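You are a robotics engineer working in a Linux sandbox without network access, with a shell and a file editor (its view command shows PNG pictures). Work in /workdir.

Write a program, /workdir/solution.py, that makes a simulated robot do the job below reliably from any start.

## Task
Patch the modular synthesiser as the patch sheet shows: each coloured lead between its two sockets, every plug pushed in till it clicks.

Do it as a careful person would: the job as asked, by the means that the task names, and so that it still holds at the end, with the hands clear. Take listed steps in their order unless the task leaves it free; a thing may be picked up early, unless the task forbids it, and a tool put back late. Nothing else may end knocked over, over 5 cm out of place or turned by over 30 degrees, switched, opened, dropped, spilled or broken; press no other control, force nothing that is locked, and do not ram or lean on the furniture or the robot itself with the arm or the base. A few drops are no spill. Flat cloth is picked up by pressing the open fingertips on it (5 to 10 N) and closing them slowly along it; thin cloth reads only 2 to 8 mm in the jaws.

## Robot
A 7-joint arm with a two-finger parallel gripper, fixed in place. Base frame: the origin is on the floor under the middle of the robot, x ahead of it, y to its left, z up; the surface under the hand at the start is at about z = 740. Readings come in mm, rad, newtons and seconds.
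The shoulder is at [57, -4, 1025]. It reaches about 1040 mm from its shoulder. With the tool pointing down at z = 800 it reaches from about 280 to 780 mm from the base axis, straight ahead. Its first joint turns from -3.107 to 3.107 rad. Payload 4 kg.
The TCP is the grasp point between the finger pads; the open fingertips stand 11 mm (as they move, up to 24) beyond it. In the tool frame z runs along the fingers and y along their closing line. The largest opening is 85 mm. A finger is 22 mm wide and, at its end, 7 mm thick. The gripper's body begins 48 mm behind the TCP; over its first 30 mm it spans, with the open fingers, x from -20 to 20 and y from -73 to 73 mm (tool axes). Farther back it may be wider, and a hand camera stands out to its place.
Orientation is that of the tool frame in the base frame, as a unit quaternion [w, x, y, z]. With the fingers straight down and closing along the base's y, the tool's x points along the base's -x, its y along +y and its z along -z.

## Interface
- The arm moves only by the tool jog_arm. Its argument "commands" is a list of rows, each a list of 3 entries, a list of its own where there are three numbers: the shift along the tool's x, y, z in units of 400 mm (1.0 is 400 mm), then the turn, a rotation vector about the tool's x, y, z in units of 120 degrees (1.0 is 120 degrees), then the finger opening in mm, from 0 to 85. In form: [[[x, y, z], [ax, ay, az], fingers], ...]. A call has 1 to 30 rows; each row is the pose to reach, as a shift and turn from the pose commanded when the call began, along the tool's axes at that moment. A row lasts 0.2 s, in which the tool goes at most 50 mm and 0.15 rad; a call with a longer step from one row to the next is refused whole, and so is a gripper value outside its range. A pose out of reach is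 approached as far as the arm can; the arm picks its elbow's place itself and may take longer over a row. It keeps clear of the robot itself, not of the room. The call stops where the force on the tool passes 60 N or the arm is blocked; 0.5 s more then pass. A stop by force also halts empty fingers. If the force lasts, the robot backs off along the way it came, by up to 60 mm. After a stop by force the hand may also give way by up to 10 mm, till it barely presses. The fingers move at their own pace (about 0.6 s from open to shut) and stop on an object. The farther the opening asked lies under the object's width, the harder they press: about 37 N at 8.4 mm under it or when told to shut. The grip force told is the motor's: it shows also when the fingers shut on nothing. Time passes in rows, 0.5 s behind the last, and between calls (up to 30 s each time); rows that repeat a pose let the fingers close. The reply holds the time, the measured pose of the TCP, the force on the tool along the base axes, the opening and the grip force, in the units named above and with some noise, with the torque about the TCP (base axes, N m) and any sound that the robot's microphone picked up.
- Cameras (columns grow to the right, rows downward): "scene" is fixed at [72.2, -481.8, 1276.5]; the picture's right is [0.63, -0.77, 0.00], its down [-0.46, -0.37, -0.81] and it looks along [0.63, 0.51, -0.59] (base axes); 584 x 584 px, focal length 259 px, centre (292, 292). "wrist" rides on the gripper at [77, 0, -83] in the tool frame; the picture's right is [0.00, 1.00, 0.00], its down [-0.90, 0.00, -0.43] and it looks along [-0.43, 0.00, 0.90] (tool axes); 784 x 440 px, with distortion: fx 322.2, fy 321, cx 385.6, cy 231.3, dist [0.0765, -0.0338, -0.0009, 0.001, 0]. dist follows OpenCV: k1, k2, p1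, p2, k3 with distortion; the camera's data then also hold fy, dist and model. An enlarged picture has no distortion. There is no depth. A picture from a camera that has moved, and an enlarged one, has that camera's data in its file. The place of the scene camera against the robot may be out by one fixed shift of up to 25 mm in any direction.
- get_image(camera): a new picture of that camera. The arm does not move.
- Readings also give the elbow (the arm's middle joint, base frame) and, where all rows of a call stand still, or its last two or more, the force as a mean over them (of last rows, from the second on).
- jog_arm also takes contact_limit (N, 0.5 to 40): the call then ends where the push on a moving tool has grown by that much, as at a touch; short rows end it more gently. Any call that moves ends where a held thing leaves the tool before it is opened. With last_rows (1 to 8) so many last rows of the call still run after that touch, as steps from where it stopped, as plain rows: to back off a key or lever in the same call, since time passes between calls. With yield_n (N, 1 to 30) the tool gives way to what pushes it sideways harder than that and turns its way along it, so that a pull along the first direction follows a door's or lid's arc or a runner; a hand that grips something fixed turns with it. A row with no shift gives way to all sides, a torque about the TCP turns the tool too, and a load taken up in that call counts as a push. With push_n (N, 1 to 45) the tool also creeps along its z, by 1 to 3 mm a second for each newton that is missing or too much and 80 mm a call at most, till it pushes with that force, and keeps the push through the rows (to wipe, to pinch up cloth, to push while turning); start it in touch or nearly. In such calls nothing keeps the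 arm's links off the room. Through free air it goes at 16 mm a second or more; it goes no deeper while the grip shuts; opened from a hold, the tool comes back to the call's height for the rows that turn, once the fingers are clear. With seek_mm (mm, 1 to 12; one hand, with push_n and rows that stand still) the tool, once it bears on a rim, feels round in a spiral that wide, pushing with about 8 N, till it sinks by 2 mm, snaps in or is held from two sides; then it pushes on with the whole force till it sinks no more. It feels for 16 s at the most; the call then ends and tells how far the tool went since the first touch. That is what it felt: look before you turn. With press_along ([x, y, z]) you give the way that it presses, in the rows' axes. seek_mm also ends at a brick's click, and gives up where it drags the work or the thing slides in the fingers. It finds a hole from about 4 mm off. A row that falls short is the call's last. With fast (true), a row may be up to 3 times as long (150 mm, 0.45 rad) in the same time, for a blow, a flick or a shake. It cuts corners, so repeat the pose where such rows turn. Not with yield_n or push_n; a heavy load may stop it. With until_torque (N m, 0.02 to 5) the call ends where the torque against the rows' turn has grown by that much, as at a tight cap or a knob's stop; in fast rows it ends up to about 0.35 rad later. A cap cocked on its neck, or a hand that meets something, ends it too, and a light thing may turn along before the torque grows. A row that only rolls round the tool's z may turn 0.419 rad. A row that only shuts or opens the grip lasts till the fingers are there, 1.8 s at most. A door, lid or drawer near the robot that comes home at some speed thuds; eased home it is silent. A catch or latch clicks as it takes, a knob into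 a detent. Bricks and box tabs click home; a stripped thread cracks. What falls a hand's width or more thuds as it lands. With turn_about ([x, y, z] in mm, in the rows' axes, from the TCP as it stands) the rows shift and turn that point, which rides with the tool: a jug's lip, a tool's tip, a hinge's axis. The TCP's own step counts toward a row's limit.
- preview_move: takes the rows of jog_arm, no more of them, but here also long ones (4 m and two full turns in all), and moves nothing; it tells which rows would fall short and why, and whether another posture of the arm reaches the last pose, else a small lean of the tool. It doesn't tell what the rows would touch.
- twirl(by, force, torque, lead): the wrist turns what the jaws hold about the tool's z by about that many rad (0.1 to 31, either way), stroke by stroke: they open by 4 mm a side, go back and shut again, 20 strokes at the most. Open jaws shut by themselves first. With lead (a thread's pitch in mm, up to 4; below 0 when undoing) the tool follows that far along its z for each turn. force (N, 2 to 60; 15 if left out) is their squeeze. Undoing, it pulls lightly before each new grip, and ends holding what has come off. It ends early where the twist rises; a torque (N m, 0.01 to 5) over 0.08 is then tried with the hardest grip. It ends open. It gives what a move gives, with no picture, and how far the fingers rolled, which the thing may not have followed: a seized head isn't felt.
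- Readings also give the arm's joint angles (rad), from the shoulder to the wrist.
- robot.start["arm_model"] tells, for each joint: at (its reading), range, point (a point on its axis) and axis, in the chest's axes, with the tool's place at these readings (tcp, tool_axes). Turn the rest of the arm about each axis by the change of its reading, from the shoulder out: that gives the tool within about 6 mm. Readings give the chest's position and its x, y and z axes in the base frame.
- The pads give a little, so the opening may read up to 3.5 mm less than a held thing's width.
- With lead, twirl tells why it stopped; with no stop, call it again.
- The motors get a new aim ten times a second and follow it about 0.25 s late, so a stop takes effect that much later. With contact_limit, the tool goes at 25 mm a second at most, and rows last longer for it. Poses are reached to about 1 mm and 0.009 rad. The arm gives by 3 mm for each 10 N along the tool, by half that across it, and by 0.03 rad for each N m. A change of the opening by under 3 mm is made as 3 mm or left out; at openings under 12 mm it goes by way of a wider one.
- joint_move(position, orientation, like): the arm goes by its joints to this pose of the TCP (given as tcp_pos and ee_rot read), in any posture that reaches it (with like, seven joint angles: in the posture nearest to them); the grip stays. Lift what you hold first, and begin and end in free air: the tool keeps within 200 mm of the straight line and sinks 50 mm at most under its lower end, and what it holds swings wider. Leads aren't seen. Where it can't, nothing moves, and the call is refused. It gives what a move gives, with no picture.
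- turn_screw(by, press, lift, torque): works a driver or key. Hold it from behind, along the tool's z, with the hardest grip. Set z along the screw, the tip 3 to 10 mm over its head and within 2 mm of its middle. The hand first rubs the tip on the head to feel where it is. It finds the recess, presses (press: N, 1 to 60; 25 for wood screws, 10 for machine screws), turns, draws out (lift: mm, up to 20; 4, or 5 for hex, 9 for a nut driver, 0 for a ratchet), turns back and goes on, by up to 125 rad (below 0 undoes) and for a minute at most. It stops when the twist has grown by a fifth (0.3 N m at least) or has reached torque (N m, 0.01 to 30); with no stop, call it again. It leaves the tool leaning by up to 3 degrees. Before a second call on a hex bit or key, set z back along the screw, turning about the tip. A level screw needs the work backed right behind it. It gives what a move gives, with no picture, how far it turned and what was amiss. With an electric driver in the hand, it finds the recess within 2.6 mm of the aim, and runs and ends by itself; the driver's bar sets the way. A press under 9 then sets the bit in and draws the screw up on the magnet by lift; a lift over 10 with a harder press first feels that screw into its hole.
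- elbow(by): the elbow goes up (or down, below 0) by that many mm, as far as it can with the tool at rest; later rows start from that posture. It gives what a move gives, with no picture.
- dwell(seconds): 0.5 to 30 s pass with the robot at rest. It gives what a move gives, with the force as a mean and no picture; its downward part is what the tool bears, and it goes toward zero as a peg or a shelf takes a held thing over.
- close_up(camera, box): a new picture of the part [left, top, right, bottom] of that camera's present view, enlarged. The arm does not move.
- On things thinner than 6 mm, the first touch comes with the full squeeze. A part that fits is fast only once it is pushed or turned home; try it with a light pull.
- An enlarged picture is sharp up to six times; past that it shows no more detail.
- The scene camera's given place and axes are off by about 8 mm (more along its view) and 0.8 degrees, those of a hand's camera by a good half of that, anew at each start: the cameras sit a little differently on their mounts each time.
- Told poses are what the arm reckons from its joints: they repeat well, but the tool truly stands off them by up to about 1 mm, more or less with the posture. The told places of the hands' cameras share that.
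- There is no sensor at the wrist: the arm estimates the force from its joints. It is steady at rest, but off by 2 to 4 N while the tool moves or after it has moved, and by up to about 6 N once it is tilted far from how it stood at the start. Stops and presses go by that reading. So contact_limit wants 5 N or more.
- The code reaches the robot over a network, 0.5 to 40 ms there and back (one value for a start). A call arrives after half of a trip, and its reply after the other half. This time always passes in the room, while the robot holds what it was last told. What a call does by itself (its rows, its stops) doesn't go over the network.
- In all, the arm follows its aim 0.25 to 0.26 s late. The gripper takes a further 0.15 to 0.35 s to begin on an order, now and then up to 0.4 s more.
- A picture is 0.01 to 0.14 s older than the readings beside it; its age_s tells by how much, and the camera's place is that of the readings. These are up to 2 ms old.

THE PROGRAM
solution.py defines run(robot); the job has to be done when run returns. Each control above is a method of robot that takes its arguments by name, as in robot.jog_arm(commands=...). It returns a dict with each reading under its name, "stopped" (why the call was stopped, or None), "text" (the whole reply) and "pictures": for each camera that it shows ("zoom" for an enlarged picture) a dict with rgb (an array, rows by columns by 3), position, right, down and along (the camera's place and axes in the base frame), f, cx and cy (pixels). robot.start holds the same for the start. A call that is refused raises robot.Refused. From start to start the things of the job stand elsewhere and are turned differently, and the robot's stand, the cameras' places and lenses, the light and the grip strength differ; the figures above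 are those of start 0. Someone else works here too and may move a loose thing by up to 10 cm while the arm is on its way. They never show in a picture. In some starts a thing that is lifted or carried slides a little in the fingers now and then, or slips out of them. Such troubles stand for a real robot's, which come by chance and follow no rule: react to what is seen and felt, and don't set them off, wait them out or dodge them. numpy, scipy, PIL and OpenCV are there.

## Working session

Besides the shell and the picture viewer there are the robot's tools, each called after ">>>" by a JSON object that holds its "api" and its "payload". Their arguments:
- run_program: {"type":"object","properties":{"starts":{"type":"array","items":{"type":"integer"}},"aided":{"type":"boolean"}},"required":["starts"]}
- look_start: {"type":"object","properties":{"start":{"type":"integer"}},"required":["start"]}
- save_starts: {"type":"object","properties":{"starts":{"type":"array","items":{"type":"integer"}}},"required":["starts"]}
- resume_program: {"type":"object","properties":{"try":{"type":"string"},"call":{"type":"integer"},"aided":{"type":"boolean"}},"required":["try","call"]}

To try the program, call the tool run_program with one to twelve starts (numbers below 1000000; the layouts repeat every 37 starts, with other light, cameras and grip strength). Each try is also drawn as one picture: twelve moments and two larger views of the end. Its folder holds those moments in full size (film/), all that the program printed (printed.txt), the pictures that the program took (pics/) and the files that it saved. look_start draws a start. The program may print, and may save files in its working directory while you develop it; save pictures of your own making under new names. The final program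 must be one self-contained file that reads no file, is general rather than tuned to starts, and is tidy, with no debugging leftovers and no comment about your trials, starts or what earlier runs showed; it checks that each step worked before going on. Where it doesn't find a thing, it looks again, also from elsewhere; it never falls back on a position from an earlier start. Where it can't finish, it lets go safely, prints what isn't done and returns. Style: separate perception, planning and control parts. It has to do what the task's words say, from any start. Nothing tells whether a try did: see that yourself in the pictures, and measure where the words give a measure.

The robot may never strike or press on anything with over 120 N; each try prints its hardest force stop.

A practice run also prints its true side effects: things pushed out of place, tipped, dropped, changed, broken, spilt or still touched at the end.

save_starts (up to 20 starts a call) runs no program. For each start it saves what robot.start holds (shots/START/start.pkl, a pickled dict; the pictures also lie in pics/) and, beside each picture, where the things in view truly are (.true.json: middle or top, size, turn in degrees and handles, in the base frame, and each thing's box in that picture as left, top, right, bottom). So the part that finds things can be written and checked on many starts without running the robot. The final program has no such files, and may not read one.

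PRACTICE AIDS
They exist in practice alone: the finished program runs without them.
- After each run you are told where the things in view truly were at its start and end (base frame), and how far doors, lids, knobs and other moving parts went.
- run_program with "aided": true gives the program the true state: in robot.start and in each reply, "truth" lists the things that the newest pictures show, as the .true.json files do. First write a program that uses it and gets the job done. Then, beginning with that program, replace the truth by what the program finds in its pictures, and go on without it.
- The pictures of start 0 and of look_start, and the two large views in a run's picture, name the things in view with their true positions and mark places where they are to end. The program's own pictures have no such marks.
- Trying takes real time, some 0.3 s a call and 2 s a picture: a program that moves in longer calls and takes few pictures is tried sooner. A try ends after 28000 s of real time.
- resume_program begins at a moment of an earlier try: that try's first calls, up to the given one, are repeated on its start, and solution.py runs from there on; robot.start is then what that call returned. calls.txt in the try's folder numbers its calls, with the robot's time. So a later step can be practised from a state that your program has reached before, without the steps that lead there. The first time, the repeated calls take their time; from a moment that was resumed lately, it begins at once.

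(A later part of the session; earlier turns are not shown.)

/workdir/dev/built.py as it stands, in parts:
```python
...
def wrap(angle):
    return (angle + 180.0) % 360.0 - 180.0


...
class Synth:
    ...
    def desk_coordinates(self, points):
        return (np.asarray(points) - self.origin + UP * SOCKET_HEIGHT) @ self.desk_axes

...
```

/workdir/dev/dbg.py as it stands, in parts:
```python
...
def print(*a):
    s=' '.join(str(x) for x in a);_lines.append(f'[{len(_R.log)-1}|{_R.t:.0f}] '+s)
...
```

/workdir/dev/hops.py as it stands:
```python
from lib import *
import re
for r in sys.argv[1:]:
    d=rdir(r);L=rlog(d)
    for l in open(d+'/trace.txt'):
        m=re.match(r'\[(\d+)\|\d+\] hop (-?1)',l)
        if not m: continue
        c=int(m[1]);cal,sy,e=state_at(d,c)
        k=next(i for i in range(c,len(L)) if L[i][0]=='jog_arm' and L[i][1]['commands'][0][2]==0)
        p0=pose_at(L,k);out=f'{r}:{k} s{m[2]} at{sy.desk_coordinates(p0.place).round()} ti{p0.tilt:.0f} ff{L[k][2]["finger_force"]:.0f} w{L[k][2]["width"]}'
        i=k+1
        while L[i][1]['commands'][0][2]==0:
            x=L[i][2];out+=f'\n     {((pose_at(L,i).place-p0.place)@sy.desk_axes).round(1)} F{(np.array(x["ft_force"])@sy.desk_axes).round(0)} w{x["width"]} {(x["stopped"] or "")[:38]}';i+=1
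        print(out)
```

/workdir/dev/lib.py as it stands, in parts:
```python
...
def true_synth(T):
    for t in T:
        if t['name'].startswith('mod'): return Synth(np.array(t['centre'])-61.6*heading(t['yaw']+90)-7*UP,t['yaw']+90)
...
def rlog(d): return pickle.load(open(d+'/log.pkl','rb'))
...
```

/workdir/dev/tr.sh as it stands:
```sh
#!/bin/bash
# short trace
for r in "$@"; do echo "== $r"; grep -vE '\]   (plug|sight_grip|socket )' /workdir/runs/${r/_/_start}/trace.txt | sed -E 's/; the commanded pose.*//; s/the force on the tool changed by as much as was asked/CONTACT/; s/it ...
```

>>> {"api": "run_program", "payload": {"starts": [219,220,221,224,236,240,241,222,223,226,227,228], "aided": true}}

```text
start 219: the program ran to its end; ended at 889 s after 338 calls; force stops 0; side effects: none; picture: runs/034_start219/film.png
truly, at the start (base frame, mm): red synthesiser lead middle [631.0, 322.0, 743.0]; red synthesiser plug middle [531.0, 255.0, 747.0], turned -45.0 degrees; red synthesiser plug middle [564.0, 222.0, 747.0], turned -45.0 degrees; yellow synthesiser lead middle [108.0, 791.0, 743.0]; yellow synthesiser plug middle [-1.0, 711.0, 747.0], turned -44.0 degrees; yellow synthesiser plug middle [32.0, 679.0, 747.0], turned -44.0 degrees; blue synthesiser lead middle [329.0, 325.0, 743.0]; blue synthesiser plug middle [390.0, 221.0, 747.0], turned 41.0 degrees; blue synthesiser plug middle [424.0, 251.0, 747.0], turned 41.0 degrees; green synthesiser lead middle [137.0, 632.0, 743.0]; green synthesiser plug middle [28.0, 581.0, 747.0], turned -54.0 degrees; green synthesiser plug middle [55.0, 544.0, 747.0], turned -54.0 degrees; purple synthesiser lead middle [678.0, 79.0, 743.0]; purple synthesiser plug middle [558.0, 83.0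, 747.0], turned -81.0 degrees; purple synthesiser plug middle [565.0, 38.0, 747.0], turned -81.0 degrees
truly, at the end (base frame, mm): red synthesiser lead middle [208.0, 567.0, 816.0]; red synthesiser plug middle [255.0, 682.0, 800.0], turned 54.0 degrees; red synthesiser plug middle [325.0, 556.0, 800.0], turned 111.0 degrees; yellow synthesiser lead middle [242.0, 513.0, 833.0]; yellow synthesiser plug middle [273.0, 650.0, 801.0], turned 91.0 degrees; yellow synthesiser plug middle [377.0, 462.0, 800.0], turned 113.0 degrees; blue synthesiser lead middle [222.0, 539.0, 819.0]; blue synthesiser plug middle [342.0, 525.0, 800.0], turned 91.0 degrees; blue synthesiser plug middle [307.0, 588.0, 801.0], turned 114.0 degrees; green synthesiser lead middle [290.0, 397.0, 825.0]; green synthesiser plug middle [412.0, 399.0, 800.0], turned 93.0 degrees; green synthesiser plug middle [360.0, 493.0, 800.0], turned 114.0 degrees; purple synthesiser lead middle [316.0, 347.0, 830.0]; purple synthesiser plug middle [430.0, 367.0, 800.0], turned 93.0 degrees; purple synthesiser plug middle [395.0, 430.0, 800.0], turned 118.0 degrees; modular synthesiser middle [409.0, 542.0, 804.0], turned -61.0 degrees
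[338|888] Patched: red 1 to 5, yellow 2 to 8, blue 4 to 6, green 7 to 10, purple 9 to 11 | setbacks 0 | real 1178

start 220: the program ran to its end; ended at 1387 s after 407 calls; force stops 0; side effects: none; picture: runs/034_start220/film.png
truly, at the start (base frame, mm): red synthesiser lead middle [436.0, -273.0, 743.0]; red synthesiser plug middle [333.0, -213.0, 747.0], turned -109.0 degrees; red synthesiser plug middle [318.0, -256.0, 747.0], turned -109.0 degrees; yellow synthesiser lead middle [537.0, 415.0, 743.0]; yellow synthesiser plug middle [405.0, 444.0, 747.0], turned -93.0 degrees; yellow synthesiser plug middle [403.0, 398.0, 747.0], turned -93.0 degrees; blue synthesiser lead middle [312.0, 65.0, 743.0]; blue synthesiser plug middle [305.0, -56.0, 747.0], turned 8.0 degrees; blue synthesiser plug middle [351.0, -49.0, 747.0], turned 8.0 degrees; green synthesiser lead middle [435.0, 266.0, 743.0]; green synthesiser plug middle [315.0, 280.0, 747.0], turned -86.0 degrees; green synthesiser plug middle [319.0, 234.0, 747.0], turned -86.0 degrees; purple synthesiser lead middle [484.0, -447.0, 743.0]; purple synthesiser plug middle [363.0, -445.0, 747.0], turned -80.0 degrees; purple synthesiser plug middle [371.0, -491.0, 747.0], turned -80.0 degrees; modular synthesiser middle [499.0, -10.0, 804.0], turned -97.0 degrees
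truly, at the end (base frame, mm): red synthesiser lead middle [362.0, 129.0, 825.0]; red synthesiser plug middle [457.0, 194.0, 800.0], turned 25.0 degrees; red synthesiser plug middle [440.0, 52.0, 800.0], turned 77.0 degrees; yellow synthesiser lead middle [344.0, 68.0, 818.0]; yellow synthesiser plug middle [453.0, 158.0, 800.0], turned 87.0 degrees; yellow synthesiser plug middle [427.0, -56.0, 800.0], turned 107.0 degrees; blue synthesiser lead middle [338.0, 57.0, 829.0]; blue synthesiser plug middle [444.0, 87.0, 800.0], turned 79.0 degrees; blue synthesiser plug middle [435.0, 16.0, 800.0], turned 113.0 degrees; green synthesiser lead middle [335.0, -66.0, 802.0]; green synthesiser plug middle [431.0, -20.0, 800.0], turned 61.0 degrees; green synthesiser plug middle [418.0, -127.0, 800.0], turned 86.0 degrees; purple synthesiser lead middle [321.0, -122.0, 791.0]; purple synthesiser plug middle [414.0, -163.0, 800.0], turned 55.0 degrees; purple synthesiser plug middle [422.0, -92.0, 800.0], turned 87.0 degrees; modular synthesiser middle [500.0, -10.0, 804.0], turned -97.0 degrees
[407|1386] Patched: red 1 to 5, yellow 2 to 8, blue 4 to 6, green 7 to 10, purple 9 to 11 | setbacks 4 | real 1636

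start 221: the program ran to its end; ended at 1057 s after 369 calls; force stops 0; side effects: none; picture: runs/034_start221/film.png
truly, at the start (base frame, mm): red synthesiser lead middle [642.0, 179.0, 743.0]; red synthesiser plug middle [527.0, 145.0, 747.0], turned -62.0 degrees; red synthesiser plug middle [548.0, 104.0, 747.0], turned -62.0 degrees; yellow synthesiser lead middle [230.0, 694.0, 743.0]; yellow synthesiser plug middle [96.0, 674.0, 747.0], turned -72.0 degrees; yellow synthesiser plug middle [111.0, 630.0, 747.0], turned -72.0 degrees; blue synthesiser lead middle [339.0, 343.0, 743.0]; blue synthesiser plug middle [412.0, 247.0, 747.0], turned 48.0 degrees; blue synthesiser plug middle [443.0, 281.0, 747.0], turned 48.0 degrees; green synthesiser lead middle [261.0, 550.0, 743.0]; green synthesiser plug middle [210.0, 441.0, 747.0], turned -14.0 degrees; green synthesiser plug middle [255.0, 430.0, 747.0], turned -14.0 degrees; purple synthesiser lead middle [885.0, 52.0, 743.0]; purple synthesiser plug middle [765.0, 56.0, 747.0], turned -81.0 degrees; purple synthesiser plug middle [772.0, 10.0, 747.0], turned -81.0 degrees; modular synthesiser middle [548.0, 423.0, 804.0], turned -32.0 degrees
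truly, at the end (base frame, mm): red synthesiser lead middle [354.0, 340.0, 827.0]; red synthesiser plug middle [467.0, 394.0, 800.0], turned 153.0 degrees; red synthesiser plug middle [345.0, 469.0, 800.0], turned 177.0 degrees; yellow synthesiser lead middle [420.0, 315.0, 835.0]; yellow synthesiser plug middle [376.0, 450.0, 800.0], turned 154.0 degrees; yellow synthesiser plug middle [560.0, 338.0, 801.0], turned 178.0 degrees; blue synthesiser lead middle [414.0, 298.0, 827.0]; blue synthesiser plug middle [498.0, 375.0, 800.0], turned 155.0 degrees; blue synthesiser plug middle [437.0, 413.0, 800.0], turned 177.0 degrees; green synthesiser lead middle [516.0, 237.0, 828.0]; green synthesiser plug middle [621.0, 300.0, 800.0], turned 120.0 degrees; green synthesiser plug middle [529.0, 356.0, 800.0], turned 144.0 degrees; purple synthesiser lead middle [561.0, 208.0, 830.0]; purple synthesiser plug middle [651.0, 281.0, 800.0], turned 121.0 degrees; purple synthesiser plug middle [590.0, 319.0, 800.0], turned 155.0 degrees; modular synthesiser middle [548.0, 423.0, 804.0], turned -32.0 degrees
[369|1057] Patched: red 1 to 5, yellow 2 to 8, blue 4 to 6, green 7 to 10, purple 9 to 11 | setbacks 0 | real 1257

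start 224: the program ran to its end; ended at 1089 s after 384 calls; force stops 0; side effects: none; picture: runs/034_start224/film.png
truly, at the start (base frame, mm): red synthesiser lead middle [621.0, 270.0, 743.0]; red synthesiser plug middle [525.0, 198.0, 747.0], turned -42.0 degrees; red synthesiser plug middle [559.0, 167.0, 747.0], turned -42.0 degrees; yellow synthesiser lead middle [153.0, 770.0, 745.0]; yellow synthesiser plug middle [23.0, 694.0, 747.0], turned -54.0 degrees; yellow synthesiser plug middle [88.0, 676.0, 747.0], turned -66.0 degrees; blue synthesiser lead middle [286.0, 508.0, 743.0]; blue synthesiser plug middle [283.0, 387.0, 747.0], turned 10.0 degrees; blue synthesiser plug middle [328.0, 395.0, 747.0], turned 10.0 degrees; green synthesiser lead middle [157.0, 697.0, 743.0]; green synthesiser plug middle [74.0, 611.0, 747.0], turned -36.0 degrees; green synthesiser plug middle [112.0, 586.0, 747.0], turned -32.0 degrees; purple synthesiser lead middle [740.0, 219.0, 743.0]; purple synthesiser plug middle [699.0, 106.0, 747.0], turned -9.0 degrees; purple synthesiser plug middle [744.0, 99.0, 747.0], turned -9.0 degrees; modular synthesiser middle [487.0, 500.0, 804.0], turned -52.0 degrees
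truly, at the end (base frame, mm): red synthesiser lead middle [285.0, 508.0, 844.0]; red synthesiser plug middle [313.0, 616.0, 800.0], turned 64.0 degrees; red synthesiser plug middle [401.0, 502.0, 800.0], turned 126.0 degrees; yellow synthesiser lead middle [307.0, 455.0, 823.0]; yellow synthesiser plug middle [467.0, 417.0, 800.0], turned 13.0 degrees; yellow synthesiser plug middle [335.0, 588.0, 800.0], turned 67.0 degrees; blue synthesiser lead middle [315.0, 440.0, 809.0]; blue synthesiser plug middle [423.0, 474.0, 800.0], turned 100.0 degrees; blue synthesiser plug middle [379.0, 531.0, 800.0], turned 134.0 degrees; green synthesiser lead middle [390.0, 339.0, 831.0]; green synthesiser plug middle [511.0, 360.0, 800.0], turned 99.0 degrees; green synthesiser plug middle [445.0, 445.0, 800.0], turned 122.0 degrees; purple synthesiser lead middle [429.0, 297.0, 836.0]; purple synthesiser plug middle [489.0, 388.0, 800.0], turned 128.0 degrees; purple synthesiser plug middle [533.0, 331.0, 801.0], turned -167.0 degrees; modular synthesiser middle [487.0, 500.0, 804.0], turned -52.0 degrees
[384|1089] Patched: red 1 to 5, yellow 2 to 8, blue 4 to 6, green 7 to 10, purple 9 to 11 | setbacks 1 | real 1463

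start 236: the program ran to its end; ended at 1381 s after 497 calls; force stops 0; side effects: none; picture: runs/034_start236/film.png
truly, at the start (base frame, mm): red synthesiser lead middle [432.0, 294.0, 743.0]; red synthesiser plug middle [337.0, 221.0, 747.0], turned -41.0 degrees; red synthesiser plug middle [372.0, 191.0, 747.0], turned -41.0 degrees; yellow synthesiser lead middle [40.0, 786.0, 743.0]; yellow synthesiser plug middle [-86.0, 736.0, 747.0], turned -59.0 degrees; yellow synthesiser plug middle [-62.0, 697.0, 747.0], turned -59.0 degrees; blue synthesiser lead middle [156.0, 403.0, 743.0]; blue synthesiser plug middle [247.0, 324.0, 747.0], turned 60.0 degrees; blue synthesiser plug middle [270.0, 363.0, 747.0], turned 60.0 degrees; green synthesiser lead middle [202.0, 710.0, 743.0]; green synthesiser plug middle [83.0, 690.0, 747.0], turned -70.0 degrees; green synthesiser plug middle [99.0, 647.0, 747.0], turned -70.0 degrees; purple synthesiser lead middle [634.0, 294.0, 743.0]; purple synthesiser plug middle [591.0, 181.0, 747.0], turned -10.0 degrees; purple synthesiser plug middle [636.0, 173.0, 747.0], turned -10.0 degrees; modular synthesiser middle [330.0, 484.0, 804.0], turned -43.0 degrees
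truly, at the end (base frame, mm): red synthesiser lead middle [141.0, 561.0, 852.0]; red synthesiser plug middle [120.0, 592.0, 800.0], turned 94.0 degrees; red synthesiser plug middle [217.0, 485.0, 800.0], turned 130.0 degrees; yellow synthesiser lead middle [146.0, 419.0, 804.0]; yellow synthesiser plug middle [145.0, 565.0, 800.0], turned 125.0 degrees; yellow synthesiser plug middle [289.0, 404.0, 800.0], turned 168.0 degrees; blue synthesiser lead middle [151.0, 405.0, 805.0]; blue synthesiser plug middle [241.0, 458.0, 800.0], turned 132.0 degrees; blue synthesiser plug middle [193.0, 511.0, 800.0], turned 160.0 degrees; green synthesiser lead middle [240.0, 335.0, 811.0]; green synthesiser plug middle [337.0, 351.0, 800.0], turned 126.0 degrees; green synthesiser plug middle [265.0, 431.0, 800.0], turned 130.0 degrees; purple synthesiser lead middle [260.0, 283.0, 825.0]; purple synthesiser plug middle [313.0, 378.0, 800.0], turned 128.0 degrees; purple synthesiser plug middle [361.0, 324.0, 801.0], turned -164.0 degrees; modular synthesiser middle [303.0, 489.0, 804.0], turned -48.0 degrees
[497|1381] Patched: red 1 to 5, yellow 2 to 8, blue 4 to 6, green 7 to 10, purple 9 to 11 | setbacks 1 | real 1740

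start 240: the program ran to its end; ended at 1064 s after 341 calls; force stops 0; side effects: none; picture: runs/034_start240/film.png
truly, at the start (base frame, mm): red synthesiser lead middle [423.0, -238.0, 743.0]; red synthesiser plug middle [304.0, -229.0, 747.0], turned -83.0 degrees; red synthesiser plug middle [309.0, -274.0, 747.0], turned -83.0 degrees; yellow synthesiser lead middle [552.0, 409.0, 743.0]; yellow synthesiser plug middle [420.0, 381.0, 747.0], turned -68.0 degrees; yellow synthesiser plug middle [437.0, 338.0, 747.0], turned -68.0 degrees; blue synthesiser lead middle [306.0, -27.0, 743.0]; blue synthesiser plug middle [308.0, -148.0, 747.0], turned 12.0 degrees; blue synthesiser plug middle [353.0, -138.0, 747.0], turned 12.0 degrees; green synthesiser lead middle [442.0, 197.0, 743.0]; green synthesiser plug middle [350.0, 223.0, 747.0], turned -123.0 degrees; green synthesiser plug middle [324.0, 185.0, 747.0], turned -123.0 degrees; purple synthesiser lead middle [432.0, -430.0, 743.0]; purple synthesiser plug middle [311.0, -428.0, 747.0], turned -80.0 degrees; purple synthesiser plug middle [320.0, -473.0, 747.0], turned -80.0 degrees; modular synthesiser middle [520.0, -55.0, 804.0], turned -98.0 degrees
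truly, at the end (base frame, mm): red synthesiser lead middle [387.0, 38.0, 820.0]; red synthesiser plug middle [474.0, 115.0, 800.0], turned 67.0 degrees; red synthesiser plug middle [480.0, -29.0, 800.0], turned 94.0 degrees; yellow synthesiser lead middle [388.0, -33.0, 826.0]; yellow synthesiser plug middle [475.0, 79.0, 800.0], turned 98.0 degrees; yellow synthesiser plug middle [485.0, -137.0, 800.0], turned 120.0 degrees; blue synthesiser lead middle [372.0, -30.0, 813.0]; blue synthesiser plug middle [481.0, -65.0, 800.0], turned 64.0 degrees; blue synthesiser plug middle [478.0, 7.0, 800.0], turned 92.0 degrees; green synthesiser lead middle [390.0, -187.0, 810.0]; green synthesiser plug middle [488.0, -209.0, 800.0], turned 84.0 degrees; green synthesiser plug middle [483.0, -101.0, 800.0], turned 86.0 degrees; purple synthesiser lead middle [378.0, -212.0, 830.0]; purple synthesiser plug middle [489.0, -245.0, 800.0], turned 61.0 degrees; purple synthesiser plug middle [486.0, -173.0, 800.0], turned 99.0 degrees; modular synthesiser middle [549.0, -80.0, 804.0], turned -87.0 degrees
[341|1064] Patched: red 1 to 5, yellow 2 to 8, blue 4 to 6, green 7 to 10, purple 9 to 11 | setbacks 0 | real 1269

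start 241: the program ran to its end; ended at 2970 s after 1043 calls; force stops 0; side effects: none; picture: runs/034_start241/film.png
truly, at the start (base frame, mm): red synthesiser lead middle [635.0, -193.0, 743.0]; red synthesiser plug middle [515.0, -201.0, 747.0], turned -75.0 degrees; red synthesiser plug middle [527.0, -245.0, 747.0], turned -75.0 degrees; yellow synthesiser lead middle [572.0, 433.0, 743.0]; yellow synthesiser plug middle [437.0, 438.0, 747.0], turned -82.0 degrees; yellow synthesiser plug middle [443.0, 392.0, 747.0], turned -82.0 degrees; blue synthesiser lead middle [504.0, 63.0, 743.0]; blue synthesiser plug middle [438.0, -38.0, 747.0], turned -22.0 degrees; blue synthesiser plug middle [480.0, -55.0, 747.0], turned -22.0 degrees; green synthesiser lead middle [620.0, 229.0, 743.0]; green synthesiser plug middle [500.0, 240.0, 747.0], turned -84.0 degrees; green synthesiser plug middle [505.0, 194.0, 747.0], turned -84.0 degrees; purple synthesiser lead middle [670.0, -430.0, 743.0]; purple synthesiser plug middle [571.0, -361.0, 747.0], turned -114.0 degrees; purple synthesiser plug middle [552.0, -403.0, 747.0], turned -114.0 degrees
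truly, at the end (base frame, mm): red synthesiser lead middle [504.0, 173.0, 830.0]; red synthesiser plug middle [607.0, 101.0, 804.0], turned 96.0 degrees; red synthesiser plug middle [612.0, 245.0, 804.0], turned 100.0 degrees; yellow synthesiser lead middle [509.0, 116.0, 836.0]; yellow synthesiser plug middle [610.0, 209.0, 804.0], turned 94.0 degrees; yellow synthesiser plug middle [603.0, -6.0, 804.0], turned 116.0 degrees; blue synthesiser lead middle [499.0, 110.0, 826.0]; blue synthesiser plug middle [606.0, 65.0, 804.0], turned 57.0 degrees; blue synthesiser plug middle [608.0, 137.0, 804.0], turned 82.0 degrees; green synthesiser lead middle [549.0, 277.0, 743.0]; green synthesiser plug middle [391.0, 323.0, 748.0], turned -107.0 degrees; green synthesiser plug middle [499.0, 203.0, 748.0], turned -78.0 degrees; purple synthesiser lead middle [499.0, -71.0, 831.0]; purple synthesiser plug middle [602.0, -43.0, 804.0], turned 84.0 degrees; purple synthesiser plug middle [600.0, -114.0, 804.0], turned 134.0 degrees; modular synthesiser middle [672.0, 45.0, 806.0], turned -92.0 degrees
[1043|2970] Stopped, as too many steps failed. Not done: green in socket 7, green in socket 10. | setbacks 21 | real 2643

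start 222: the program ran to its end; ended at 1150 s after 400 calls; force stops 0; side effects: none; picture: runs/034_start222/film.png
truly, at the start (base frame, mm): red synthesiser lead middle [598.0, -284.0, 743.0]; red synthesiser plug middle [524.0, -198.0, 747.0], turned -127.0 degrees; red synthesiser plug middle [496.0, -235.0, 747.0], turned -127.0 degrees; yellow synthesiser lead middle [696.0, 436.0, 743.0]; yellow synthesiser plug middle [569.0, 484.0, 747.0], turned -101.0 degrees; yellow synthesiser plug middle [561.0, 439.0, 747.0], turned -101.0 degrees; blue synthesiser lead middle [522.0, 169.0, 743.0]; blue synthesiser plug middle [478.0, 57.0, 747.0], turned -10.0 degrees; blue synthesiser plug middle [523.0, 48.0, 747.0], turned -10.0 degrees; green synthesiser lead middle [626.0, 171.0, 743.0]; green synthesiser plug middle [519.0, 227.0, 747.0], turned -106.0 degrees; green synthesiser plug middle [506.0, 183.0, 747.0], turned -107.0 degrees; purple synthesiser lead middle [736.0, -297.0, 743.0]; purple synthesiser plug middle [623.0, -338.0, 747.0], turned -59.0 degrees; purple synthesiser plug middle [646.0, -378.0, 747.0], turned -59.0 degrees
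truly, at the end (base frame, mm): red synthesiser lead middle [538.0, 152.0, 826.0]; red synthesiser plug middle [650.0, 100.0, 800.0], turned 99.0 degrees; red synthesiser plug middle [628.0, 242.0, 800.0], turned 128.0 degrees; yellow synthesiser lead middle [560.0, 85.0, 834.0]; yellow synthesiser plug middle [633.0, 206.0, 800.0], turned 107.0 degrees; yellow synthesiser plug middle [668.0, -7.0, 801.0], turned 129.0 degrees; blue synthesiser lead middle [543.0, 78.0, 826.0]; blue synthesiser plug middle [656.0, 64.0, 800.0], turned 99.0 degrees; blue synthesiser plug middle [645.0, 135.0, 800.0], turned 127.0 degrees; green synthesiser lead middle [564.0, -41.0, 827.0]; green synthesiser plug middle [679.0, -78.0, 800.0], turned 71.0 degrees; green synthesiser plug middle [662.0, 29.0, 800.0], turned 103.0 degrees; purple synthesiser lead middle [577.0, -96.0, 825.0]; purple synthesiser plug middle [673.0, -43.0, 800.0], turned 105.0 degrees; purple synthesiser plug middle [685.0, -114.0, 800.0], turned 168.0 degrees; modular synthesiser middle [725.0, 57.0, 804.0], turned -81.0 degrees
[400|1150] Patched: red 1 to 5, yellow 2 to 8, blue 4 to 6, green 7 to 10, purple 9 to 11 | setbacks 0 | real 1387

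start 223: the program ran to its end; ended at 1530 s after 562 calls; force stops 0; side effects: none; picture: runs/034_start223/film.png
truly, at the start (base frame, mm): red synthesiser lead middle [529.0, 269.0, 743.0]; red synthesiser plug middle [409.0, 271.0, 747.0], turned -80.0 degrees; red synthesiser plug middle [417.0, 226.0, 747.0], turned -80.0 degrees; yellow synthesiser lead middle [100.0, 750.0, 743.0]; yellow synthesiser plug middle [-35.0, 739.0, 747.0], turned -76.0 degrees; yellow synthesiser plug middle [-24.0, 695.0, 747.0], turned -76.0 degrees; blue synthesiser lead middle [240.0, 495.0, 743.0]; blue synthesiser plug middle [253.0, 375.0, 747.0], turned 17.0 degrees; blue synthesiser plug middle [296.0, 388.0, 747.0], turned 17.0 degrees; green synthesiser lead middle [196.0, 636.0, 743.0]; green synthesiser plug middle [115.0, 546.0, 747.0], turned -31.0 degrees; green synthesiser plug middle [155.0, 523.0, 747.0], turned -31.0 degrees; purple synthesiser lead middle [809.0, 224.0, 743.0]; purple synthesiser plug middle [694.0, 187.0, 747.0], turned -61.0 degrees; purple synthesiser plug middle [716.0, 147.0, 747.0], turned -61.0 degrees; modular synthesiser middle [405.0, 504.0, 804.0], turned -47.0 degrees
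truly, at the end (base frame, mm): red synthesiser lead middle [197.0, 477.0, 834.0]; red synthesiser plug middle [320.0, 499.0, 800.0], turned 131.0 degrees; red synthesiser plug middle [222.0, 605.0, 800.0], turned 143.0 degrees; yellow synthesiser lead middle [239.0, 429.0, 819.0]; yellow synthesiser plug middle [247.0, 578.0, 800.0], turned 74.0 degrees; yellow synthesiser plug middle [392.0, 419.0, 800.0], turned 130.0 degrees; blue synthesiser lead middle [232.0, 436.0, 818.0]; blue synthesiser plug middle [344.0, 472.0, 800.0], turned 106.0 degrees; blue synthesiser plug middle [295.0, 525.0, 800.0], turned 132.0 degrees; green synthesiser lead middle [329.0, 348.0, 815.0]; green synthesiser plug middle [441.0, 366.0, 800.0], turned 124.0 degrees; green synthesiser plug middle [368.0, 446.0, 800.0], turned -168.0 degrees; purple synthesiser lead middle [348.0, 328.0, 813.0]; purple synthesiser plug middle [465.0, 339.0, 800.0], turned 102.0 degrees; purple synthesiser plug middle [417.0, 392.0, 800.0], turned 130.0 degrees; modular synthesiser middle [405.0, 504.0, 804.0], turned -47.0 degrees
[561|1530] Patched: red 1 to 5, yellow 2 to 8, blue 4 to 6, green 7 to 10, purple 9 to 11 | setbacks 5 | real 1784

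start 226: the program ran to its end; ended at 897 s after 336 calls; force stops 0; side effects: none; picture: runs/034_start226/film.png
truly, at the start (base frame, mm): red synthesiser lead middle [655.0, 174.0, 743.0]; red synthesiser plug middle [544.0, 131.0, 747.0], turned -59.0 degrees; red synthesiser plug middle [567.0, 92.0, 747.0], turned -59.0 degrees; yellow synthesiser lead middle [214.0, 797.0, 743.0]; blue synthesiser lead middle [395.0, 297.0, 743.0]; blue synthesiser plug middle [437.0, 184.0, 747.0], turned 31.0 degrees; blue synthesiser plug middle [476.0, 208.0, 747.0], turned 31.0 degrees; green synthesiser lead middle [193.0, 642.0, 743.0]; purple synthesiser lead middle [776.0, 181.0, 744.0]; purple synthesiser plug middle [749.0, 71.0, 748.0], turned -3.0 degrees; purple synthesiser plug middle [697.0, 97.0, 747.0], turned -50.0 degrees
truly, at the end (base frame, mm): red synthesiser lead middle [303.0, 455.0, 827.0]; red synthesiser plug middle [430.0, 477.0, 800.0], turned 106.0 degrees; red synthesiser plug middle [329.0, 579.0, 800.0], turned 132.0 degrees; yellow synthesiser lead middle [362.0, 403.0, 833.0]; yellow synthesiser plug middle [354.0, 553.0, 801.0], turned 107.0 degrees; yellow synthesiser plug middle [506.0, 400.0, 800.0], turned 141.0 degrees; blue synthesiser lead middle [345.0, 408.0, 827.0]; blue synthesiser plug middle [456.0, 451.0, 800.0], turned 107.0 degrees; blue synthesiser plug middle [405.0, 502.0, 800.0], turned 142.0 degrees; green synthesiser lead middle [441.0, 313.0, 821.0]; green synthesiser plug middle [557.0, 349.0, 800.0], turned 107.0 degrees; green synthesiser plug middle [481.0, 425.0, 800.0], turned 134.0 degrees; purple synthesiser lead middle [484.0, 276.0, 827.0]; purple synthesiser plug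 middle [532.0, 374.0, 800.0], turned 142.0 degrees; purple synthesiser plug middle [583.0, 323.0, 800.0], turned -161.0 degrees; modular synthesiser middle [516.0, 485.0, 804.0], turned -45.0 degrees
[336|897] Patched: red 1 to 5, yellow 2 to 8, blue 4 to 6, green 7 to 10, purple 9 to 11 | setbacks 0 | real 1155

start 227: the program ran to its end; ended at 843 s after 314 calls; force stops 0; side effects: none; picture: runs/034_start227/film.png
truly, at the start (base frame, mm): red synthesiser lead middle [504.0, -31.0, 743.0]; red synthesiser plug middle [397.0, -85.0, 747.0], turned -52.0 degrees; red synthesiser plug middle [425.0, -121.0, 747.0], turned -52.0 degrees; yellow synthesiser lead middle [582.0, 484.0, 743.0]; yellow synthesiser plug middle [463.0, 549.0, 747.0], turned -107.0 degrees; yellow synthesiser plug middle [449.0, 506.0, 747.0], turned -108.0 degrees; blue synthesiser lead middle [393.0, 140.0, 743.0]; blue synthesiser plug middle [373.0, 21.0, 747.0], turned 2.0 degrees; blue synthesiser plug middle [419.0, 22.0, 747.0], turned 2.0 degrees; green synthesiser lead middle [624.0, 447.0, 745.0]; green synthesiser plug middle [505.0, 456.0, 747.0], turned -86.0 degrees; green synthesiser plug middle [509.0, 411.0, 747.0], turned -83.0 degrees; purple synthesiser lead middle [530.0, -238.0, 743.0]; purple synthesiser plug middle [411.0, -259.0, 747.0], turned -69.0 degrees; purple synthesiser plug middle [428.0, -302.0, 747.0], turned -69.0 degrees
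truly, at the end (base frame, mm): red synthesiser lead middle [444.0, 250.0, 827.0]; red synthesiser plug middle [553.0, 184.0, 800.0], turned 89.0 degrees; red synthesiser plug middle [547.0, 328.0, 800.0], turned 119.0 degrees; yellow synthesiser lead middle [460.0, 180.0, 833.0]; yellow synthesiser plug middle [548.0, 292.0, 800.0], turned 102.0 degrees; yellow synthesiser plug middle [557.0, 76.0, 800.0], turned 121.0 degrees; blue synthesiser lead middle [444.0, 174.0, 825.0]; blue synthesiser plug middle [554.0, 148.0, 800.0], turned 99.0 degrees; blue synthesiser plug middle [551.0, 220.0, 800.0], turned 121.0 degrees; green synthesiser lead middle [457.0, 52.0, 823.0]; green synthesiser plug middle [555.0, 112.0, 800.0], turned 100.0 degrees; green synthesiser plug middle [560.0, 4.0, 800.0], turned 156.0 degrees; purple synthesiser lead middle [450.0, 2.0, 830.0]; purple synthesiser plug middle [561.0, -32.0, 800.0], turned 62.0 degrees; purple synthesiser plug middle [558.0, 40.0, 800.0], turned 95.0 degrees; modular synthesiser middle [622.0, 133.0, 804.0], turned -88.0 degrees
[314|843] Patched: red 1 to 5, yellow 2 to 8, blue 4 to 6, green 7 to 10, purple 9 to 11 | setbacks 0 | real 1127

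start 228: the program ran to its end; ended at 911 s after 325 calls; force stops 0; side effects: none; picture: runs/034_start228/film.png
truly, at the start (base frame, mm): red synthesiser lead middle [530.0, 212.0, 743.0]; red synthesiser plug middle [424.0, 156.0, 747.0], turned -51.0 degrees; red synthesiser plug middle [453.0, 120.0, 747.0], turned -51.0 degrees; yellow synthesiser lead middle [93.0, 733.0, 743.0]; yellow synthesiser plug middle [-43.0, 733.0, 747.0], turned -83.0 degrees; yellow synthesiser plug middle [-33.0, 688.0, 747.0], turned -75.0 degrees; blue synthesiser lead middle [179.0, 393.0, 743.0]; blue synthesiser plug middle [254.0, 299.0, 747.0], turned 50.0 degrees; blue synthesiser plug middle [284.0, 334.0, 747.0], turned 50.0 degrees; green synthesiser lead middle [139.0, 660.0, 743.0]; green synthesiser plug middle [34.0, 600.0, 747.0], turned -52.0 degrees; green synthesiser plug middle [64.0, 565.0, 747.0], turned -48.0 degrees; purple synthesiser lead middle [641.0, 274.0, 743.0]; purple synthesiser plug middle [602.0, 160.0, 747.0], turned -8.0 degrees; purple synthesiser plug middle [647.0, 153.0, 747.0], turned -8.0 degrees; modular synthesiser middle [345.0, 464.0, 804.0], turned -42.0 degrees
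truly, at the end (base frame, mm): red synthesiser lead middle [139.0, 418.0, 827.0]; red synthesiser plug middle [260.0, 450.0, 800.0], turned 141.0 degrees; red synthesiser plug middle [153.0, 546.0, 800.0], turned 167.0 degrees; yellow synthesiser lead middle [199.0, 381.0, 833.0]; yellow synthesiser plug middle [180.0, 522.0, 800.0], turned 112.0 degrees; yellow synthesiser plug middle [341.0, 378.0, 800.0], turned 145.0 degrees; blue synthesiser lead middle [185.0, 371.0, 823.0]; blue synthesiser plug middle [287.0, 426.0, 800.0], turned 112.0 degrees; blue synthesiser plug middle [233.0, 474.0, 800.0], turned 138.0 degrees; green synthesiser lead middle [289.0, 290.0, 825.0]; green synthesiser plug middle [314.0, 402.0, 800.0], turned 139.0 degrees; green synthesiser plug middle [394.0, 330.0, 800.0], turned -157.0 degrees; purple synthesiser lead middle [319.0, 251.0, 831.0]; purple synthesiser plug middle [421.0, 306.0, 801.0], turned 108.0 degrees; purple synthesiser plug middle [368.0, 354.0, 800.0], turned 138.0 degrees; modular synthesiser middle [345.0, 464.0, 804.0], turned -42.0 degrees
[325|911] Patched: red 1 to 5, yellow 2 to 8, blue 4 to 6, green 7 to 10, purple 9 to 11 | setbacks 0 | real 1127
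```

```bash
cd /workdir/dev; ./tr.sh 034_241 | grep -vE 'bring_back|~ CONTACT' | cut -c1-120 | head -90; python hops.py 034_241
```

```text
== 034_241
[18|63]   loop red 26 off None
[18|63]   loop green -22 off None
[18|63] unhook  green -1
[18|63] hop -1 [ 55 -18.] [56 6.]
[24|89]  ~ the held thing left the tool
[24|89] Setback: the end of the case did not stay lifted
[34|139]   loop red 27 off 1
[34|139]   loop green -21 off 1
[34|139] unhook  green -1
[34|139] hop -1 [ 54 -18.] [55 2.]
[40|168]  ~ the held thing left the tool
[40|168] Setback: the end of the case did not stay lifted
[50|220]   loop red 23 off 41
[50|220]   loop green -19 off 41
[50|220] unhook  green -1
[50|220] hop -1 [ 44 -15.] [45 1.]
[67|277]   loop red -22 off 77
[67|277]   loop green 29 off 77
[67|277] unhook  red 1
[67|277] hop 1 [-48 17.] [-46 -15.]
[87|360]   loop red 26 off 38
[87|360]   loop green -14 off 38
[87|360] make blue@[ 46 140 7.] az-113 tilt18.0 f0 l0 -> 4 park[160 100.] turn113 bend1 
[118|459]   loop red 27 off 37
[118|459]   loop green -15 off 37
[118|459] make blue@[ 90 114 7.] az-68 tilt18.0 f0 l0 -> 6 turn68 
[151|547]   loop red 24 off 37
[151|547]   loop green -15 off 37
[151|547] make green@[-237 105 7.] az179 tilt14.0 f0 l0 -> 7 park[268 100.] turn-179 draw[-357 288.] bend-1 
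[167|579] Setback: CONTACT
[177|607]   loop red 24 off 38
[177|607]   loop green -14 off 38
[177|607] unhook  green -1
[177|607] hop -1 [ 40 -13.] [41 7.]
[187|648]  ~ the held thing left the tool
[187|648] Setback: the end of the case did not stay lifted
[197|668]   loop red 10 off 49
[197|668]   loop green 1 off 49
[197|668] make green@[-197 92 7.] az176 tilt0.0 f0 l0 -> [-200 152 7.] turn0 
[214|710] Setback: CONTACT
[224|760]   loop red 10 off 50
[224|760]   loop green 0 off 50
[224|760] unhook  green -1
[224|760] hop -1 [26 -8.] [27 4.]
[245|818]   loop red -10 off 65
[245|818]   loop green 17 off 65
[245|818] unhook  red 1
[245|818] hop 1 [-75 27.] [-72 -25.]
[262|858]   loop red 6 off 8
[262|858]   loop green 4 off 8
[262|858] make purple@[407 17 7.] az158 tilt14.0 f0 l0 -> 9 park[340 100.] turn-158 bend-1 
[287|940]  ~ went: [7.0, 2.4, 0.8] | the held thing left the tool
[288|941] push_home 9
[292|950]   draw_out False
[302|992]   socket_gap 9 purple 17.5
[302|992]   gaps {4: -0.4, 6: 0.5, 9: 17.5}
[302|992] press_again 9 17.5
[311|1020] push_home 9
[312|1023]  ~ heard: snap
[319|1038]   loop red 12 off 8
[319|1038]   loop green 0 off 8
[319|1038] make purple@[160 110 7.] az-88 tilt18.0 f0 l0 -> 11 turn88 
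[338|1076]  ~ went: [28.1, -0.7, -11.0] | heard: snap | the held thing left the tool
[348|1097]   loop red 7 off 8
[348|1097]   loop green 3 off 8
[348|1097] make green@[-201 117 7.] az179 tilt18.0 f0 l0 -> 7 park[-232 100.] turn-179 draw[-332 299.] bend-1 
[365|1151]  ~ heard: thud | CONTACT
[365|1151] Setback: CONTACT
[375|1174]   loop red 5 off 8
[375|1174]   loop green 6 off 8
[375|1174] make red@[247 73 7.] az-146 tilt0.0 f0 l0 -> [249 133 7.] turn0 
[388|1210]   lowered short by 2.3
[396|1222] Setback: CONTACT
[406|1247]   loop red 9 off 8
[406|1247]   loop green 5 off 8
[406|1247] unhook  red 1
[406|1247] hop 1 [-17 3.] [-17 -5.]
[423|1308]   loop red 23 off 5
[423|1308]   loop green 2 off 5
[423|1308] make red@[253 71 7.] az-152 tilt0.0 f0 l0 -> [257 131 7.] turn0 
[441|1354]   lowered short by 3.2
[451|1381]   loop red 13 off 5
[451|1381]   loop green 3 off 5
[451|1381] make red@[260 136 7.] az-157 tilt18.0 f0 l0 -> 5 park[-304 100.] turn157 draw[546 231.] bend-1 
[478|1488]  ~ went: [7.2, -2.0, -1.3] | the held thing left the tool
[479|1489] push_home 5
[483|1498]   draw_out False
[493|1518]   socket_gap 5 red 20.5
[493|1518]   gaps {4: -0.8, 6: 1.3, 9: -0.5, 11: 1.9, 5: 20.5}
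034_241:23 s-1 at[-223.   27.   58.] ti-55 ff31 w14.0
     [29.2 -8.4 26.3] F[ 1.  3. -3.] w0.0 stopped in row 9: the held thing left 
034_241:39 s-1 at[-223.   27.   58.] ti-55 ff30 w14.0
     [58.4 -1.6  6.3] F[ 1.  3. -1.] w0.0 stopped in row 19: the held thing left
034_241:55 s-1 at[-224.   27.   57.] ti55 ff31 w14.0
     [41.2  5.4  2.7] F[-6.  7. -6.] w14.0 
034_241:76 s1 at[224.  20.  70.] ti18 ff31 w14.0
     [-47.2  19.4   1.5] F[ 8.  5. -0.] w14.0 
034_241:186 s-1 at[-223.   26.   58.] ti55 ff31 w14.0
     [47.6 -4.5 26.4] F[-0.  2. -1.] w0.0 stopped in row 13: the held thing left
034_241:233 s-1 at[-223.   28.   58.] ti55 ff31 w14.0
     [20.3  8.7 -2.2] F[ -9.   8. -17.] w14.0 
034_241:250 s1 at[223.  16.  73.] ti5 ff31 w14.0
     [-71.   30.7   6.7] F[6. 3. 8.] w14.0 
034_241:411 s1 at[224.  28.  58.] ti55 ff31 w14.0
     [-12.7   5.7   1.8] F[ 8.  4. -5.] w14.0 
```

```bash
cd /workdir/dev; grep -n -A26 'def tighten' src_v6/60_choice.py | cut -c1-135; grep -n 'TIGHT\|SLACK' src_v6/*.py | cut -c1-140; for r in 167 162; do ./tr.sh 028_$r | head -14 | cut -c1-130; done; python - <<'E'
from lib import *
seen={}
for d in sorted(glob.glob('/workdir/runs/0[123]*')):
    s=int(d.split('start')[1])%37
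    if s in seen: continue
    try: L=rlog(d)
    except Exception: continue
    T=[t for n,kw,x in L[:18] for t in (x.get('truth') or {}).get('things',[])] if any(isinstance(x.get('truth'),dict) for n,kw,x in L[:18]) else [t for n,kw,x in L[:18] for t in (x.get('truth') or [])]
    sh=[t for t in T if 'sheet' in t['name']];sy=true_synth(T)
    if sh and sy: seen[s]=(sy.desk_coordinates(np.array(sh[0]['centre'])).round()[:2].tolist(),round(wrap(sh[0]['yaw']+90-sy.azimuth)));size=sh[0].get('size')
print(size,sorted(seen.items()))
E
```

```text
273:    def tightening_move(self, colour, side):
274-        """A move that takes up most of the slack of a cord that may lie round that foot of the case."""
275-        foot = self.synth.front_foot(side)
276-        wanted = self.scene.slack(colour, side) - HOP_SLACK
277-        moves = []
278-        for plug, twin in self.pairs(colour):
279-            way = azimuth_of(plug.place - foot)
280-            apart = math.copysign(1, wrap(way - azimuth_of(twin.place - foot)))
281-            length = np.linalg.norm((plug.place - foot)[:2])
282-            own = (self.grasp_cost(plug, self.waiting)
283-                   + max(0.0, 70 - self.synth.case_distance(twin.point([-PIN_LENGTH, BOOT_END])).min()) / 10)
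284-            goals = []
285-            for swing, share, turn in grid(np.arange(0, 91, 10), (1, 0.75, 0.5), (1, 0.5)):
286-                goal = lying_plug(colour, foot + heading(way + apart * swing) * (length + wanted * share),
287-                                  way + apart * swing * turn, self.synth.desk_z)
288-                goals.append((own + swing / 25 + 8 * (1 - share) + self.sweeping_cost(foot, plug, goal), goal))
289-            moves += itertools.chain(*itertools.islice(self.moves_to(plug, goals), 10))
290-        return self.first_possible(moves)[1]
291-
292-    def first_possible(self, moves, bound=math.inf, most=24):
293-        """The cheapest of the moves under the bound that the arm gets through, with its cost."""
294-        for cost, move in cheapest(moves, most):
295-            move = rehearsed(move, self.synth, self.kinematics) if cost < bound else None
296-            if move:
297-                return cost, move
298-        return math.inf, None
299-
src_v6/55_paths.py:23:HOP_SLACK, HOP_TIP, HOP_LENGTH = 25.0, 8.0, 60.0
src_v6/60_choice.py:15:PARK_SLACK = 100.0
src_v6/60_choice.py:170:            touch = right + side * (CORD_LENGTH[colour] - PARK_SLACK)
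src_v6/60_choice.py:276:        wanted = self.scene.slack(colour, side) - HOP_SLACK
src_v6/80_job.py:483:MOST_TIGHTENINGS, MOST_SECOND_TRIES = 2, 4
src_v6/80_job.py:551:        if self.tightenings[colour] < MOST_TIGHTENINGS and planner.scene.slack(colour, side) > 2 * HOP_SLACK:
src_v6/80_job.py:558:                    self.tightenings[colour] = MOST_TIGHTENINGS
== 028_167
[18|64] unhook  green -1
[18|64] make green@[-152 98 7.] az-176 tilt0.0 f0 l0 -> [-30 184 7.] turn36 
[32|96]  ~ CONTACT
[32|96]   lowered short by 3.6
[42|135] unhook  green -1
[42|135] make green@[-201 106 7.] az178 tilt0.0 f0 l0 -> [-205 151 7.] turn-4 
[66|210] unhook  green -1
[66|210] hop -1 60.0
[70|233]  ~ CONTACT
[82|263] Stopped, as round limit of the test Not done: red in socket 1, red in socket 5, yellow in socket 2, yellow in socket 8, b
== 028_162
[18|53] unhook  red 1
[18|53] make red@[231 111 7.] az-178 tilt0.0 f0 l0 -> [393 115 7.] turn58 
[32|86]   lowered short by 3.5
[43|113] unhook  red 1
[43|113] hop 1 60.0
[47|136]  ~ CONTACT
[60|187] make blue@[ -5 152 7.] az-87 tilt18.0 f0 l0 -> 6 park[-268 92.] turn87 bend-1 
[87|266] Stopped, as round limit of the test Not done: red in socket 1, red in socket 5, yellow in socket 2, yellow in socket 8, b
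[420.0, 193.0, 265.0] [(0, ([149.0, -290.0], -4)), (13, ([76.0, -350.0], -3))]
```

```bash
cd /workdir/dev; rm -f o.png; python top.py 3 -330 130 028_167:42,66,82; cp o.png o2.png; python top.py 3 20 480 028_162:18,43,60; python -c "
import cv2,numpy as np
cv2.imwrite('o.png',np.vstack([cv2.imread('o2.png'),cv2.imread('o.png')]))"; sed -n '/def sweeping_cost/,/^$/p;/def slack/,/^$/p' src_v6/60_choice.py src_v6/40_scene.py
```

```text
    def sweeping_cost(self, anchor, plug, goal):
        """For the other leads over which a cord from the anchor sweeps as its plug is taken to the goal."""
        fan = np.linspace(anchor, np.linspace(plug.place, goal.point(-PIN_LENGTH), 30), 60).reshape(-1, 3)
        return 60 * self.scene.covered(fan, self.lying_there(plug.colour, self.waiting)).mean()

    def slack(self, colour, side):
        """How much longer a cord is than the straight way from its plugs round that foot."""
        foot = self.synth.front_foot(side)
        return CORD_LENGTH[colour] - 20 - sum(math.dist(plug.point(BOOT_END), foot) for plug in self.loose[colour])
```

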